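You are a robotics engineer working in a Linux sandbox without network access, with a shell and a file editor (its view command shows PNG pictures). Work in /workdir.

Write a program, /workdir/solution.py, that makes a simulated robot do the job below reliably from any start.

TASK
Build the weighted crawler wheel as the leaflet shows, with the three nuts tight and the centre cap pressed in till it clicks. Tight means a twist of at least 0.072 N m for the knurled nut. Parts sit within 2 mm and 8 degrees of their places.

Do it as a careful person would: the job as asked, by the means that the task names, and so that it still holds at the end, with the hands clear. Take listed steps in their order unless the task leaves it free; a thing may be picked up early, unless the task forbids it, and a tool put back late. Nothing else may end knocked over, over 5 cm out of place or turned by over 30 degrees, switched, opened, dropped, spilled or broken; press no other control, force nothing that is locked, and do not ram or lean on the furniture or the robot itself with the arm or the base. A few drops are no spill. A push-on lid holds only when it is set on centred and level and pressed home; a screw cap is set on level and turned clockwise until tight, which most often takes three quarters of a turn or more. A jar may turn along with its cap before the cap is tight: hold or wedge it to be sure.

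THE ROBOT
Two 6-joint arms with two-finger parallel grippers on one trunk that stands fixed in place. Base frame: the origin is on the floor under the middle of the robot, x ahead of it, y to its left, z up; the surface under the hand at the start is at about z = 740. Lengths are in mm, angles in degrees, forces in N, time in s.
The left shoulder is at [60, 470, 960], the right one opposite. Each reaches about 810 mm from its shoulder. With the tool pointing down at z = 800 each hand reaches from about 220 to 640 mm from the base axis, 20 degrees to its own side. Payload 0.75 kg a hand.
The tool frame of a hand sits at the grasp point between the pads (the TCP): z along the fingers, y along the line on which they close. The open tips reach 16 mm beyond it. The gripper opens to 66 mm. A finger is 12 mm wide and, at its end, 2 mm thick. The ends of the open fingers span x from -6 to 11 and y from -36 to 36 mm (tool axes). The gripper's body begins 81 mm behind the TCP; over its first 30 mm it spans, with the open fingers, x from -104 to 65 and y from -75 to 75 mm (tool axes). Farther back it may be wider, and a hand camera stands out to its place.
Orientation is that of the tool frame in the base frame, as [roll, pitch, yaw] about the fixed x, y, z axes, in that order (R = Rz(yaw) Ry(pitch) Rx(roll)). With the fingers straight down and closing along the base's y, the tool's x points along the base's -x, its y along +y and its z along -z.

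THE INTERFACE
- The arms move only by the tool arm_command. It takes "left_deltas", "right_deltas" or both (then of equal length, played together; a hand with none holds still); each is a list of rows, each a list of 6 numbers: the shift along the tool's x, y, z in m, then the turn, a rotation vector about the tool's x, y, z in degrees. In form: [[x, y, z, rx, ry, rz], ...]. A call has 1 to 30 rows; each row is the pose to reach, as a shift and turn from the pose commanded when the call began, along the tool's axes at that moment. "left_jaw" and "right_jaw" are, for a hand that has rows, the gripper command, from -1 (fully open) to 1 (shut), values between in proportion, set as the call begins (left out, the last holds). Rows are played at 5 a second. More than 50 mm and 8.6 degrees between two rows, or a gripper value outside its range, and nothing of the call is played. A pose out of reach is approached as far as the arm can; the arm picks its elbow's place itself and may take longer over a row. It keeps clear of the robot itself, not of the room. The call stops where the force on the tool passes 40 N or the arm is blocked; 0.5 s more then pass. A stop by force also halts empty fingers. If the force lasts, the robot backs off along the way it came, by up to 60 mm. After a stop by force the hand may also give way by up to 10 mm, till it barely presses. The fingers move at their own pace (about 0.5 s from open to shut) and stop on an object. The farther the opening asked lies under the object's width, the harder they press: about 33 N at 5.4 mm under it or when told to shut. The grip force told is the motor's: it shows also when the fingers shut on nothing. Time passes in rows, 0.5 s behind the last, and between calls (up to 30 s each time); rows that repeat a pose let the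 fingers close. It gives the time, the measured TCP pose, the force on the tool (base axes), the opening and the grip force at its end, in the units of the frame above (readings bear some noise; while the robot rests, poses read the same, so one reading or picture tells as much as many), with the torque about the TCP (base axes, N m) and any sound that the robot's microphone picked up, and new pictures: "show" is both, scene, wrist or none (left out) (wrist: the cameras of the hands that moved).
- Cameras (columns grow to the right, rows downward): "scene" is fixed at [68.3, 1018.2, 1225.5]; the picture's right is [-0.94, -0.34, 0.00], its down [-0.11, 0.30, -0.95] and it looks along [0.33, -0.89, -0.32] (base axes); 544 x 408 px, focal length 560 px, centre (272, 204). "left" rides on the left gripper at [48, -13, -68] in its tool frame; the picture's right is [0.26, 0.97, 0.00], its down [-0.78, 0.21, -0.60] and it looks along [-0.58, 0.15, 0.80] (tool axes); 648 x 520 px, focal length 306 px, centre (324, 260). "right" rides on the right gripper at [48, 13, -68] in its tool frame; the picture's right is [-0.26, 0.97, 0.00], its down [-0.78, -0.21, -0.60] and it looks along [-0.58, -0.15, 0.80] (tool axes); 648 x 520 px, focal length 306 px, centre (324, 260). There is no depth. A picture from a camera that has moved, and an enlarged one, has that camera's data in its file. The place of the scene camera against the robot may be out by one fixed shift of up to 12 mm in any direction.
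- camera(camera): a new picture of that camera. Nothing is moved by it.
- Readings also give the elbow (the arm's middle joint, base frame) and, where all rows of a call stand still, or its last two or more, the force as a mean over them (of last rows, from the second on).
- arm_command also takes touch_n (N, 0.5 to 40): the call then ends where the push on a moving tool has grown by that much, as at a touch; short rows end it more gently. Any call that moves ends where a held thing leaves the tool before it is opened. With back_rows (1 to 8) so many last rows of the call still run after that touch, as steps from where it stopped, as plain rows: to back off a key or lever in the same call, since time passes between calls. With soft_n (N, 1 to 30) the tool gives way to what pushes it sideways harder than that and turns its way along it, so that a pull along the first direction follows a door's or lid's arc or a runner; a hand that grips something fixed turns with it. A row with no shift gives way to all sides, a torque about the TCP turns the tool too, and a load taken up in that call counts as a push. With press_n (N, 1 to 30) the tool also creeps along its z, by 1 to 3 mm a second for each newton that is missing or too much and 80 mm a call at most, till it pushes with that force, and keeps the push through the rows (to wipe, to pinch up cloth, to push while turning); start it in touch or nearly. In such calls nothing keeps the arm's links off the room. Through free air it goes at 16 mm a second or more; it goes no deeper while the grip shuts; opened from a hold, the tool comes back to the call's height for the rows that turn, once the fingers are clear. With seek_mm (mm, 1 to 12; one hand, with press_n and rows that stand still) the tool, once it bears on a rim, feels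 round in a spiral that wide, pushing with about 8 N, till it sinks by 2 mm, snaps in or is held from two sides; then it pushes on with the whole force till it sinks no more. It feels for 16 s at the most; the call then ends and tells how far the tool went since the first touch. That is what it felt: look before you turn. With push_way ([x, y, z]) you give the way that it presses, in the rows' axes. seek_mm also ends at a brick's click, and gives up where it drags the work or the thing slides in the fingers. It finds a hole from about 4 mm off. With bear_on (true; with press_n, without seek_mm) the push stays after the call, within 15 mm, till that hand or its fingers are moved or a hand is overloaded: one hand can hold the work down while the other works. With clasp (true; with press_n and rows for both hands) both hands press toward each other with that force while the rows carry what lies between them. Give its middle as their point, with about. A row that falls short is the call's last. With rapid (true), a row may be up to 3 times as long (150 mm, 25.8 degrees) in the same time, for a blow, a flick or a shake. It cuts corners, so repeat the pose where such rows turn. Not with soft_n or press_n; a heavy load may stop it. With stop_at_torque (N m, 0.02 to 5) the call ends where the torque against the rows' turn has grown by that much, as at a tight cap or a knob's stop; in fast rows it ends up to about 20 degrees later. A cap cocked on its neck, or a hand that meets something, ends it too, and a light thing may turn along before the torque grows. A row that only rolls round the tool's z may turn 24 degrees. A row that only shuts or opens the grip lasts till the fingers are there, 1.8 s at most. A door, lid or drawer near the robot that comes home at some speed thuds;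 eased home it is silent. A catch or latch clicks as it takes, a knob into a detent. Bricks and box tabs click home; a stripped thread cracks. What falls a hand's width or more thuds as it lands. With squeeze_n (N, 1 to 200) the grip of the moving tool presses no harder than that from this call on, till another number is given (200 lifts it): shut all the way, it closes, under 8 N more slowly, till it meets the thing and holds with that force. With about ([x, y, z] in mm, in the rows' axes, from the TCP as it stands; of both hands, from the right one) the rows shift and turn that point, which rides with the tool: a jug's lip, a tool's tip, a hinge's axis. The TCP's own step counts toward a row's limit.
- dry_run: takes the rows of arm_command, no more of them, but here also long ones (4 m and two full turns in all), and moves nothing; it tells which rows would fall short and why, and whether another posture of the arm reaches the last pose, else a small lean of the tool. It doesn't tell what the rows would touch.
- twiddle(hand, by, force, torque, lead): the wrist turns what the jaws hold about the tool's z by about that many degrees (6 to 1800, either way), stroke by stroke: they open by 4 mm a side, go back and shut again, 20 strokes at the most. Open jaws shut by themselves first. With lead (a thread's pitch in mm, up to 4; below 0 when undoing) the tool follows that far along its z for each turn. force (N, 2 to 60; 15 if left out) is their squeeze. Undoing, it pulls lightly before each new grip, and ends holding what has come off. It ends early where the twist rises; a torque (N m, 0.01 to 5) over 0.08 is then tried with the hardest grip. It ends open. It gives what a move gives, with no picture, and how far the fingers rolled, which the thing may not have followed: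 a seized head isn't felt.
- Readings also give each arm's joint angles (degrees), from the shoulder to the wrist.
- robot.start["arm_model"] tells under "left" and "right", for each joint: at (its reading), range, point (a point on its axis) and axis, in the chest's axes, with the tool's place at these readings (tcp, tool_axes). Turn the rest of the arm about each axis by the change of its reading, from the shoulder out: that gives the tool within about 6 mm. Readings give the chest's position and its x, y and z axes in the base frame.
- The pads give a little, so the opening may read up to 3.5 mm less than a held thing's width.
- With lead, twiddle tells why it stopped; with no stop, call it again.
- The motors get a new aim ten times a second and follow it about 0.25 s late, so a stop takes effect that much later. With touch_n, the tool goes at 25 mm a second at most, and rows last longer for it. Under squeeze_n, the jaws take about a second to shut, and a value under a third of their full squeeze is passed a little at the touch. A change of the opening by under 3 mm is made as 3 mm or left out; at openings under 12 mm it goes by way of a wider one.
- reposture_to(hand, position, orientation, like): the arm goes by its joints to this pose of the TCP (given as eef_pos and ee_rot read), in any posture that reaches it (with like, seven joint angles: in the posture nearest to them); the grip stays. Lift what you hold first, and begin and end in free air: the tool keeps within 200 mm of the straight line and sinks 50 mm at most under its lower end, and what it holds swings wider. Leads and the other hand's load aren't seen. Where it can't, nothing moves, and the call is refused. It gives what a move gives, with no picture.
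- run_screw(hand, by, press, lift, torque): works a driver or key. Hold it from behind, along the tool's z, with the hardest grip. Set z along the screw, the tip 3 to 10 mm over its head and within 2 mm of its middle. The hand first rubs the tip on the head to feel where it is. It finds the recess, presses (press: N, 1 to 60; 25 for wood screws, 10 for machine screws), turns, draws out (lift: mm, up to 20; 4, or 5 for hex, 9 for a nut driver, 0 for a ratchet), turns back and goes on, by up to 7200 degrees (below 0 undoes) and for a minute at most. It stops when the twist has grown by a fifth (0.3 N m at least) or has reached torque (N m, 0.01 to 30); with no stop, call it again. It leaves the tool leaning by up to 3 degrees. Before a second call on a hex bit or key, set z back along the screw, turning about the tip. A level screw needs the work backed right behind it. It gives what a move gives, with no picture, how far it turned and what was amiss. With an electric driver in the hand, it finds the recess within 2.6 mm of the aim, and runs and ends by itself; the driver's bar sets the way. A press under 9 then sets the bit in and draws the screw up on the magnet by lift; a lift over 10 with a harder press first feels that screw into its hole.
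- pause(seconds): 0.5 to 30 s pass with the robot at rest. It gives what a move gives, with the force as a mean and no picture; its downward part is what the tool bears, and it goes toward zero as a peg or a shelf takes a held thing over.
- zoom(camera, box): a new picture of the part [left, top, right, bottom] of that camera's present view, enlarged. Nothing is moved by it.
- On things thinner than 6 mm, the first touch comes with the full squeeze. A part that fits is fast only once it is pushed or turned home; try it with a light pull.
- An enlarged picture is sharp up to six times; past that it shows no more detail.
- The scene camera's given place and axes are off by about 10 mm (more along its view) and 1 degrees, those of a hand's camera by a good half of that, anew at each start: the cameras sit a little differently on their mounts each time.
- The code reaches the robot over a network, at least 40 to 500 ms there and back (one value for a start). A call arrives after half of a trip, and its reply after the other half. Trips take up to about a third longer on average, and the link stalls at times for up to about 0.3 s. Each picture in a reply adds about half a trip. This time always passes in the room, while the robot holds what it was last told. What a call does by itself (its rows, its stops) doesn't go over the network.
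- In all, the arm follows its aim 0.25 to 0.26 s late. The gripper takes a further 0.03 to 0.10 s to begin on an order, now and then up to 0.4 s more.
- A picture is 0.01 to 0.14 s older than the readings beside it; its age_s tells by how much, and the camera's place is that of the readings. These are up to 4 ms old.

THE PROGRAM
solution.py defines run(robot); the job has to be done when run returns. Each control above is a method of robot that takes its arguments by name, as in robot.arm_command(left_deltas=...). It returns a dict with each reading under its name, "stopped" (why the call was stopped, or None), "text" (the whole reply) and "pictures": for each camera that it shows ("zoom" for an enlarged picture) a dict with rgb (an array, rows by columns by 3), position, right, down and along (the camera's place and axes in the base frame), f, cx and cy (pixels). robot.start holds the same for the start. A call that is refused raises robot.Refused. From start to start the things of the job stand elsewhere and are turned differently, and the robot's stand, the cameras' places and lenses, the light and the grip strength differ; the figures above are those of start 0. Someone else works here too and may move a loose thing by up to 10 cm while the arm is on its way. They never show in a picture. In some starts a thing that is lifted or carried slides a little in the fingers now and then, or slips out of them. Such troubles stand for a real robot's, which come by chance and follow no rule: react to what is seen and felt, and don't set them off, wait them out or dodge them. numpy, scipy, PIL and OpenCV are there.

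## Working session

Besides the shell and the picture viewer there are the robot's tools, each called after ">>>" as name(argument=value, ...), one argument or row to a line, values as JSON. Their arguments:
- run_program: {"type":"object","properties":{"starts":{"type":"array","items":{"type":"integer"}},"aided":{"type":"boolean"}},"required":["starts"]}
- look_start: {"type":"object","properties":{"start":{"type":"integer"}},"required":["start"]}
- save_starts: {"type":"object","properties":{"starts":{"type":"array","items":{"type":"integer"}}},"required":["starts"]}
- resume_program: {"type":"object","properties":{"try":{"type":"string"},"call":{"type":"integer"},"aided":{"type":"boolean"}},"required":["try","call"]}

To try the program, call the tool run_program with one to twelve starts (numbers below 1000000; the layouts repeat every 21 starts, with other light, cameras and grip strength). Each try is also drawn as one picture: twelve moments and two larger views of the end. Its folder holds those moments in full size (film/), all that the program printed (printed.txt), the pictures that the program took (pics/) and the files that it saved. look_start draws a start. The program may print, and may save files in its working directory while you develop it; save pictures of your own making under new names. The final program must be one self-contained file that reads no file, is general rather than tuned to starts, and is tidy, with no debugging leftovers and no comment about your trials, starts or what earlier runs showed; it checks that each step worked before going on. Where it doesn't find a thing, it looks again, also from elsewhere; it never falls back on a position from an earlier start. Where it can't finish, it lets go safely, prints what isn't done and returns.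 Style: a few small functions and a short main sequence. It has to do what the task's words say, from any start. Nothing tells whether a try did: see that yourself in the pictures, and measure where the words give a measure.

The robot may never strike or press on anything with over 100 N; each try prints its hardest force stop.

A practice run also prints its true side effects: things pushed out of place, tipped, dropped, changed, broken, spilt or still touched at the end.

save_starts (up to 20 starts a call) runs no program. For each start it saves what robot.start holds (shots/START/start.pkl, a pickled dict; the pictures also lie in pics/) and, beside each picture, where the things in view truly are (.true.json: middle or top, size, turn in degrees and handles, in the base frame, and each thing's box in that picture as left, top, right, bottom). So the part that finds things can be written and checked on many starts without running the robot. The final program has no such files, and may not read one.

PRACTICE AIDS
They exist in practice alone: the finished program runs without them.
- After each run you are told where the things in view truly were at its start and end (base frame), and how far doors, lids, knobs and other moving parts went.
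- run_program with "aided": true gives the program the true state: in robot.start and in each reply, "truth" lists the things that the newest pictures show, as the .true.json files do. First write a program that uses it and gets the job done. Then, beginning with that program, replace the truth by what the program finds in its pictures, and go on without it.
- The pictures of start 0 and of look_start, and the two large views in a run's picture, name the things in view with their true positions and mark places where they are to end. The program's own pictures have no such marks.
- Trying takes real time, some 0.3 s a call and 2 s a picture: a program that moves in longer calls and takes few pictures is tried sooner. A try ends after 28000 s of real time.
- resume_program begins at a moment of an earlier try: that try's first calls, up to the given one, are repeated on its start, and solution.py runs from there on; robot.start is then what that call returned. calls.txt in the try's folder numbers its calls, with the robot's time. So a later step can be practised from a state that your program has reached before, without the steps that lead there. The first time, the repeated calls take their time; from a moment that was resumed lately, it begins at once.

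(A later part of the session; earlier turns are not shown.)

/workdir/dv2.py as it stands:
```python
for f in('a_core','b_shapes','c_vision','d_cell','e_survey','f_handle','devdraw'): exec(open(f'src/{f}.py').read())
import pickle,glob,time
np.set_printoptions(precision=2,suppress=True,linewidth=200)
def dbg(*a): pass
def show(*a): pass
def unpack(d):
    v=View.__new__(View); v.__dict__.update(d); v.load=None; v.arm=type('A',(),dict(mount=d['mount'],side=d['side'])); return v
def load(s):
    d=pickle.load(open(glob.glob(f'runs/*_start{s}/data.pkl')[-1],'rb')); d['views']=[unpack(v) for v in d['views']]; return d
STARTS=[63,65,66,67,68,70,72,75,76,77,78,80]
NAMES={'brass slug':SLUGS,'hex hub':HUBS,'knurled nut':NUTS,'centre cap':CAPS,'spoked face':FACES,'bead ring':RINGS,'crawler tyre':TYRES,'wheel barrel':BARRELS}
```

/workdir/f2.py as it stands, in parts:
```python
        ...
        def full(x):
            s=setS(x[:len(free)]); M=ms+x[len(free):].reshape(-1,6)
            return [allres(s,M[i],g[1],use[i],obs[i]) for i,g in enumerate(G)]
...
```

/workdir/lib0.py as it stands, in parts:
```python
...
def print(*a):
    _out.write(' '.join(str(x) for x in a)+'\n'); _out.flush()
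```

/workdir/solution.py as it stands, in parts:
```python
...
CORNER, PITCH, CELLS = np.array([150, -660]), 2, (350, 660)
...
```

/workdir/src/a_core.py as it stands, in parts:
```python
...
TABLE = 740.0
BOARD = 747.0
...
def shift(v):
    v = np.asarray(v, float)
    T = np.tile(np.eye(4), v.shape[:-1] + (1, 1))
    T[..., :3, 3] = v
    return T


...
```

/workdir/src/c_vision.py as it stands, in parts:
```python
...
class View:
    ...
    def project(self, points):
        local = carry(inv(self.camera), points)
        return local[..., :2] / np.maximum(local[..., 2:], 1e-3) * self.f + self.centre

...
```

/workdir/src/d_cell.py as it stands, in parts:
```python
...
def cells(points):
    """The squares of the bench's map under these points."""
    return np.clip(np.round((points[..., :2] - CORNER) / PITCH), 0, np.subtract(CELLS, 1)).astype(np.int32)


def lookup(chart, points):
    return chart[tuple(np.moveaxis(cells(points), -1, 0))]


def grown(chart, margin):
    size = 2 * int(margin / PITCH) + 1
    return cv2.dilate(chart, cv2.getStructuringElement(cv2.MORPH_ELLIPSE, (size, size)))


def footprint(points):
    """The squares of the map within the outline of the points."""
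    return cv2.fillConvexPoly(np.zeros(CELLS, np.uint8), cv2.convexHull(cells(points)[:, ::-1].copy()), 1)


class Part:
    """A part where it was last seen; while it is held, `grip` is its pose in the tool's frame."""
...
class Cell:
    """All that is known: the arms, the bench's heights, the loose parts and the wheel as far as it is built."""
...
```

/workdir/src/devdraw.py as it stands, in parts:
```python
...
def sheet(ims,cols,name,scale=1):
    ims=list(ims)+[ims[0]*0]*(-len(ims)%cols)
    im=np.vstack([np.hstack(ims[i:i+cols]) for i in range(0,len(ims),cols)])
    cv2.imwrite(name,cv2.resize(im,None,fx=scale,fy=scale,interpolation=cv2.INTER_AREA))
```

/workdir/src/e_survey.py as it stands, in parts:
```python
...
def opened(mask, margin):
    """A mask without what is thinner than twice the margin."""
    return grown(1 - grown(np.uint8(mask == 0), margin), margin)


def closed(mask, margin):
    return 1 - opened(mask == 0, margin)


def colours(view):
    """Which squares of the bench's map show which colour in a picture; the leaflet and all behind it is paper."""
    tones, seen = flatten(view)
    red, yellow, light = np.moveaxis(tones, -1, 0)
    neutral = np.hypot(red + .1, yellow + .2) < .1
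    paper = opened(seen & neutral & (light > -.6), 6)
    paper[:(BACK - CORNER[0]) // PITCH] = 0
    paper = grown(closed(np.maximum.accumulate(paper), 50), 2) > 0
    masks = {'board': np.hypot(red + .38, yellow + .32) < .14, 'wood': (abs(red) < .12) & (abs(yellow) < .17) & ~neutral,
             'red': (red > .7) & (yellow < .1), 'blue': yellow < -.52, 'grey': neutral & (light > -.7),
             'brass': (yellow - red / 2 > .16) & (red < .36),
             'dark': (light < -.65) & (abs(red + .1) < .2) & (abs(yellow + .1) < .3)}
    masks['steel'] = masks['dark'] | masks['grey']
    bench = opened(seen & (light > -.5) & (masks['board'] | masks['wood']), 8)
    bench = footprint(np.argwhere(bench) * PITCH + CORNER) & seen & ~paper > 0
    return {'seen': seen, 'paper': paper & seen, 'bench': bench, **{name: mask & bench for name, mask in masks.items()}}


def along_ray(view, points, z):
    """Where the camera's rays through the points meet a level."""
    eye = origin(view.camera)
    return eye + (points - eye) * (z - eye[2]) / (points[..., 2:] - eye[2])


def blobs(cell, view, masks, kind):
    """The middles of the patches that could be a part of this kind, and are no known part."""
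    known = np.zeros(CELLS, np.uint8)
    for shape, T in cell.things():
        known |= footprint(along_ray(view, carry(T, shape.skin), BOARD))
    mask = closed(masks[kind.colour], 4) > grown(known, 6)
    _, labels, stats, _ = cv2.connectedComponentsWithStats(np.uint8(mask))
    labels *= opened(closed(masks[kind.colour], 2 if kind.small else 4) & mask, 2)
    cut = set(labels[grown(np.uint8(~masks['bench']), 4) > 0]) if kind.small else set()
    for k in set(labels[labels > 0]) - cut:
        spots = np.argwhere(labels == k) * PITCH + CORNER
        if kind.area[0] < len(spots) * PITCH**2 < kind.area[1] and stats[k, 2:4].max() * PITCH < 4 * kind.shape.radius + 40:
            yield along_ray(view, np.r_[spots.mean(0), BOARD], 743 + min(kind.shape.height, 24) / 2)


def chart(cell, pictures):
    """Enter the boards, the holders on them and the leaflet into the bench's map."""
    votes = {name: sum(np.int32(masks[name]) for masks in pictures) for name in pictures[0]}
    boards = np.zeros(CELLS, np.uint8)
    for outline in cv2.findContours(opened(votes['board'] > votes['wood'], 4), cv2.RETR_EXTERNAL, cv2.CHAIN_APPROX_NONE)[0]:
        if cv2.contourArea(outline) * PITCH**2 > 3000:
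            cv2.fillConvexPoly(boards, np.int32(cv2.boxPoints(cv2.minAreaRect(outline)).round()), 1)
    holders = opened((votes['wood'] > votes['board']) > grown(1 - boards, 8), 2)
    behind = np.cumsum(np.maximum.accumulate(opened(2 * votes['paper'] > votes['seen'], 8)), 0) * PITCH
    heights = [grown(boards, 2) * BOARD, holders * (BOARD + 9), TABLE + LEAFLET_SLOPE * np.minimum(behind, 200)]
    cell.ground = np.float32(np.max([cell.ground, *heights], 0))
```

View /workdir/v/b.png

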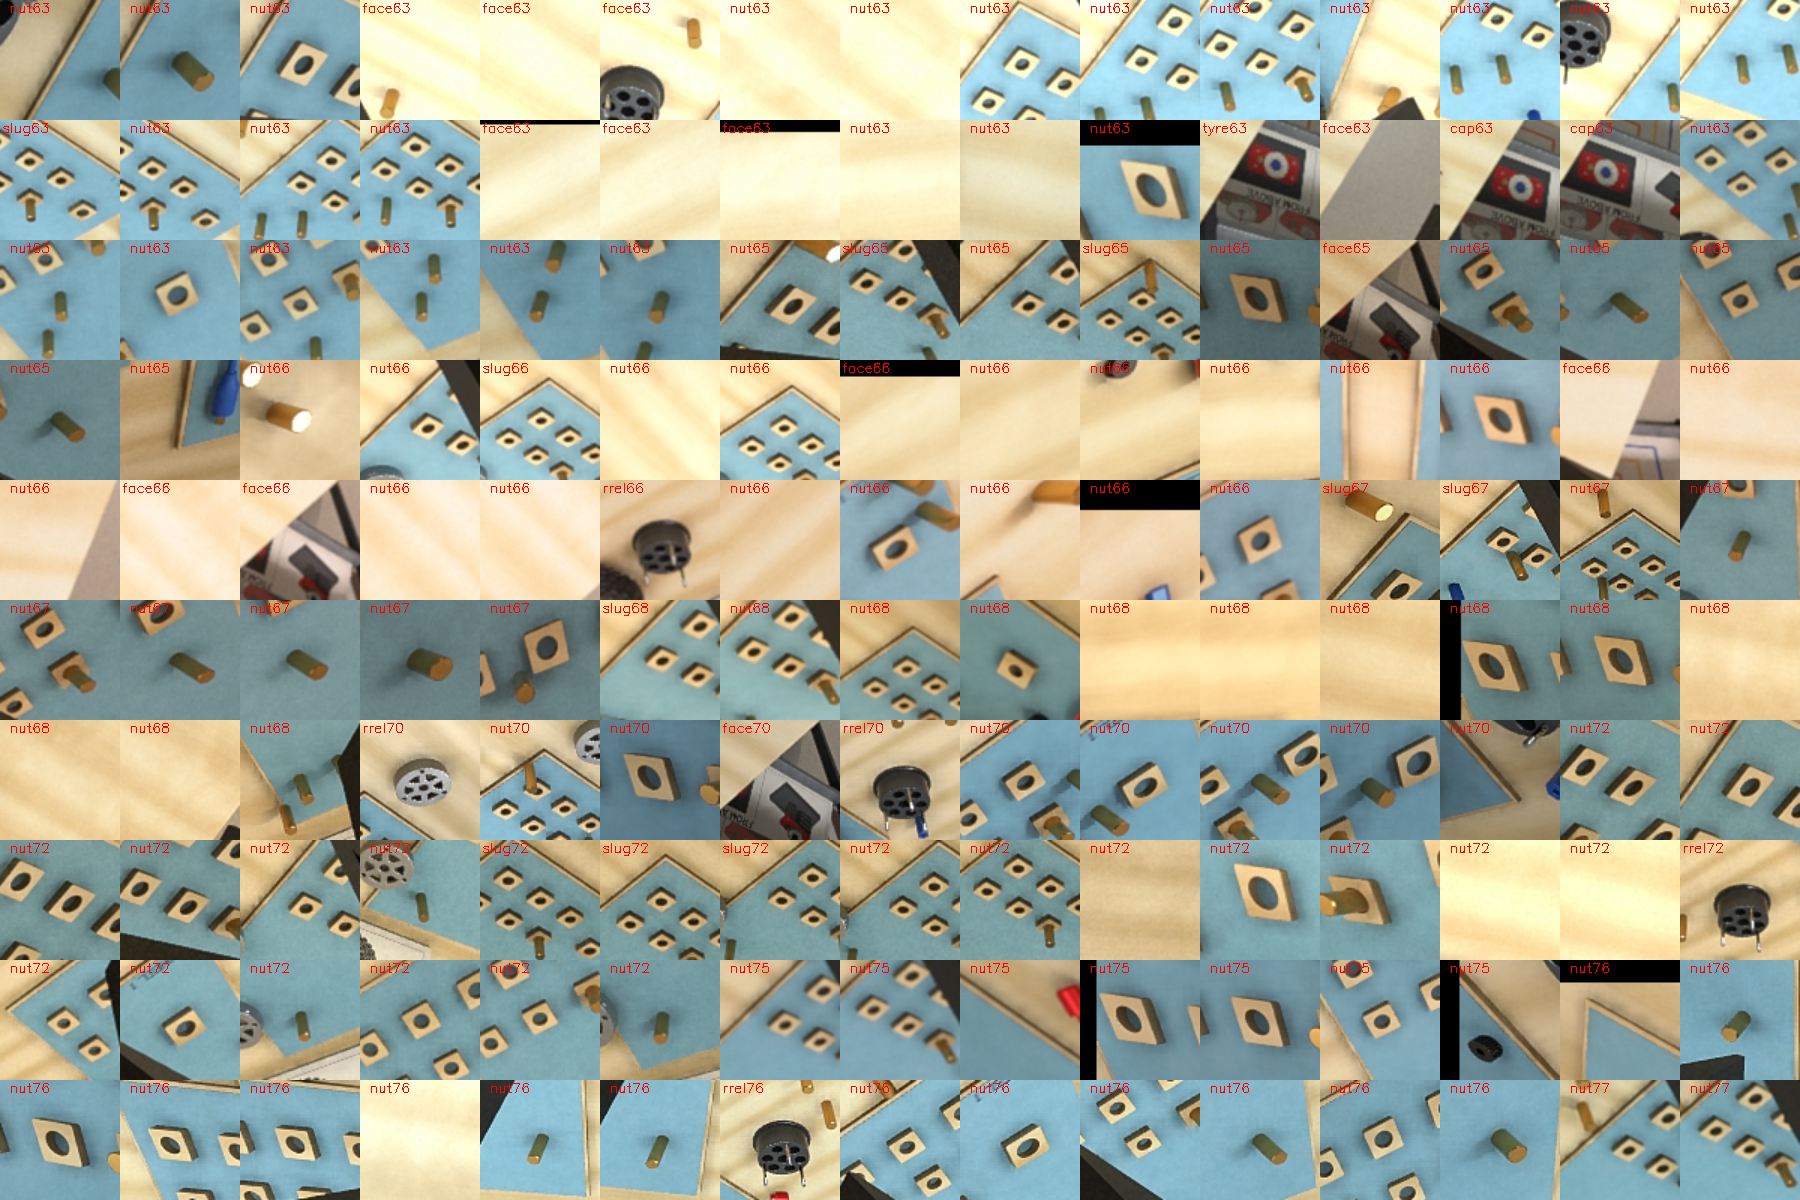

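```bash
cd /workdir && cat > q9.py <<'E'
exec(open('dv2.py').read())
import collections,sys
crops=[]
for s in map(int,sys.argv[1:]):
    d=load(s); off=d['offset']; T={(t['name'],tuple(t['centre'])):t for v in d['views'][2:] for t in v.truth if t['name'] in NAMES}
    T=[(NAMES[n],np.array(c)+off,t) for (n,c),t in T.items()]
    c=Cell.__new__(Cell); c.ground=np.full(CELLS,TABLE,np.float32); c.barrel=None; c.fitted=[]; hits=np.zeros(len(T),int); pics=[]
    for v in d['views'][2:]:
        M=colours(v); pics.append(M); c.loose=[]
        for k in BY_SIZE:
            for m in blobs(c,v,M,k):
                ds=[norm((along_ray(v,m,p[2])-p)[:2]) if kk is k else 1e3 for kk,p,t in T]; j=np.argmin(ds)
                if ds[j]<14+k.shape.radius/2: hits[j]+=1
            c.loose+=[Part(kk,shift(p-kk.shape.middle)) for kk,p,t in T if kk is k and not k.small]
    for (k,p,t),h in zip(T,hits):
        if h<=1 and k.small:
            print(s,k.name,p,h)
            for v,M in zip(d['views'][2:],pics):
                q=along_ray(v,p,BOARD)
                if lookup(M['seen'],q):
                    u=v.project(p[None])[0].astype(int); im=cv2.copyMakeBorder(v.rgb,40,40,40,40,0)[u[1]:u[1]+80,u[0]:u[0]+80,::-1]
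                    im=cv2.resize(im,(140,140)); cv2.putText(im,k.name[-4:]+str(s)+' %d'%h,(2,12),0,.45,(0,0,255)); i,j=cells(q)
                    m=np.dstack([M[k.colour]*255,M[k.colour]*255,M['bench']*100]).astype(np.uint8); m=cv2.copyMakeBorder(m,25,25,25,25,0)[i:i+50,j:j+50]
                    crops.append(np.vstack([im,cv2.resize(m,(140,140),interpolation=0)]))
sheet(crops,13,'v/b.png',1)
E
python q9.py 63 66 67 68 75 76 80
```

```text
63 knurled nut [ 315.19 -272.96  745.  ] 1
63 knurled nut [ 278.19 -325.96  745.  ] 1
66 brass slug [384.91 367.5  755.  ] 1
67 brass slug [516.83 185.37 762.  ] 1
68 brass slug [578.15 218.34 762.  ] 1
68 knurled nut [ 394.15 -349.66  746.  ] 0
75 brass slug [410.56 286.46 762.  ] 1
75 brass slug [296.56 289.46 755.  ] 1
75 brass slug [315.56 202.46 755.  ] 1
76 brass slug [399.07 193.66 745.  ] 0
80 knurled nut [ 659.14 -135.04  746.  ] 1
```

View /workdir/v/b.png

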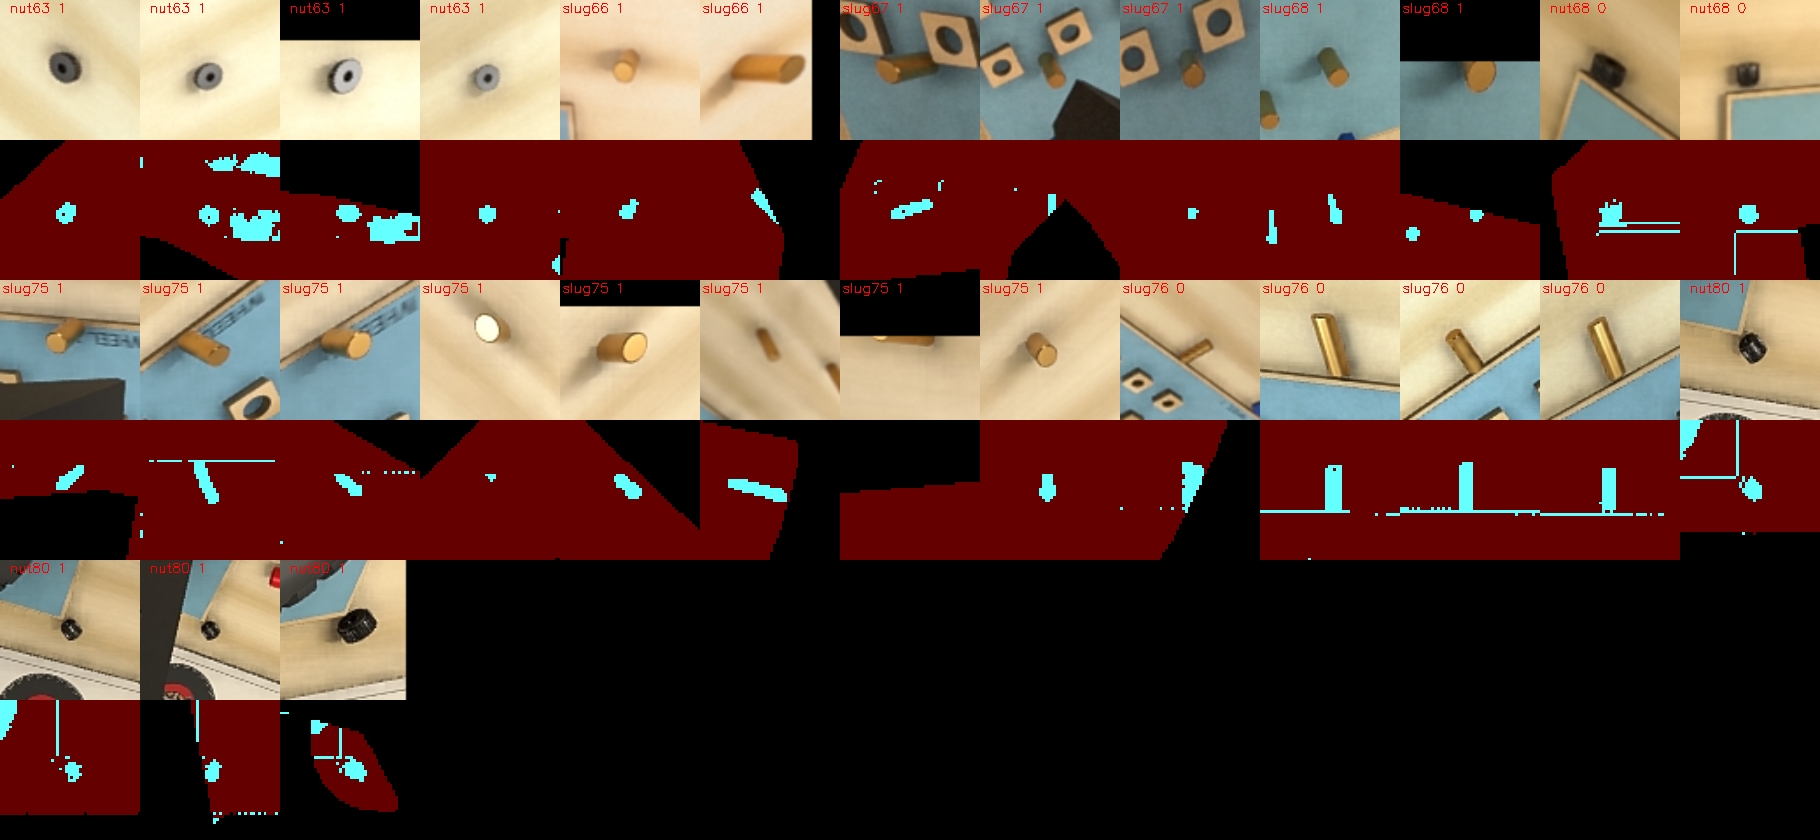

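```bash
cd /workdir && python - <<'E'
s=open('src/e_survey.py').read()
a=s.index("    masks['steel'] ="); b=s.index("def along_ray")
s=s[:a]+'''    masks['steel'] = masks['dark'] | neutral & (light < -.2)
    _, labels, stats, _ = cv2.connectedComponentsWithStats(closed(seen & (masks['blue'] | masks['brass'] & (light > -.4)), 4))
    leads = grown(np.uint8((stats[labels, 2:4].max(-1) * PITCH > 70) & (labels > 0)), 4)
    wood = opened(seen & (light > -.5) & (masks['board'] | masks['wood']), 8)
    bench = (grown(footprint(np.argwhere(wood) * PITCH + CORNER), 10) > leads) & seen & ~paper
    return {'seen': seen, 'paper': paper & seen, **{name: mask & bench for name, mask in masks.items()}}


'''+s[b:]
a=s.index("    mask = closed(masks[kind.colour], 4)"); b=s.index("def chart")
s=s[:a]+'''    mask = opened(closed(masks[kind.colour], 2 if kind.small else 4) > grown(known, 6), 2)
    _, labels, stats, centres = cv2.connectedComponentsWithStats(mask)
    cut = set(labels[grown(np.uint8(~masks['seen']), 2) > 0]) if kind.small else ()
    for k, (*_, width, height, area) in enumerate(stats * (1, 1, PITCH, PITCH, PITCH**2)):
        if k and k not in cut and kind.area[0] < area < kind.area[1] and max(width, height) < 4 * kind.shape.radius + 40:
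            yield along_ray(view, np.r_[centres[k, ::-1] * PITCH + CORNER, BOARD], 743 + min(kind.shape.height, 24) / 2)


'''+s[b:]
open('src/e_survey.py','w').write(s)
E
time python q7.py
```

```text
63 15 ba5 ri2 sl3 sl2 sl5 sl3 sl7 sl4 ca3 hu2 nu3 nu2 nu1 fa3 ty4 err [ 2.85 15.57]
65 15 ba7 ri3 sl4 sl5 sl3 sl5 sl4 sl5 ca4 hu5 nu4 nu4 nu6 fa3 ty3 err [ 2.37 13.94]
66 15 ba7 ri2 sl3 sl4 sl2 sl4 sl2 sl2 ca4 hu4 nu4 nu6 nu5 fa2 ty5 err [ 2.57 22.56]
67 15 ba6 ri4 sl4 sl4 sl4 sl1 sl3 sl3 ca3 hu2 nu5 nu2 nu4 fa4 ty4 err [ 3.12 22.09]
68 15 ba6 ri2 sl4 sl3 sl2 sl3 sl1 sl2 ca4 hu3 nu4 nu5 nu1 fa4 ty1 err [ 3.02 14.96]
70 15 ba6 ri2 sl4 sl4 sl5 sl4 sl6 sl4 ca5 hu6 nu3 nu3 nu2 fa4 ty2 err [ 3.1  13.47]
72 15 ba4 ri4 sl3 sl3 sl5 sl4 sl4 sl3 ca3 hu5 nu3 nu4 nu4 fa5 ty6 err [ 2.51 14.42]
75 15 ba7 ri3 sl4 sl3 sl1 sl2 sl5 sl2 ca2 hu5 nu3 nu5 nu2 fa6 ty4 err [ 6.74 18.81]
76 15 ba6 ri3 sl4 sl6 sl4 sl6 sl5 sl3 ca5 hu3 nu4 nu4 nu4 fa4 ty5 err [ 3.85 13.99]
77 15 ba7 ri3 sl4 sl6 sl3 sl3 sl4 sl2 ca5 hu2 nu4 nu4 nu2 fa6 ty2 err [ 2.45 14.74]
78 15 ba6 ri4 sl3 sl2 sl3 sl5 sl5 sl3 ca3 hu2 nu5 nu3 nu5 fa2 ty3 err [ 3.98 19.51]
80 15 ba6 ri3 sl4 sl2 sl2 sl6 sl5 sl2 ca6 hu3 nu3 nu3 nu6 fa3 ty3 err [ 3.05 16.75]
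Counter({'knurled nut': 159, 'brass slug': 25, 'spoked face': 22, 'barrel': 13, 'centre cap': 6, 'tyre': 2})
real	0m55.526s
user	1m45.310s
sys	0m0.334s
```

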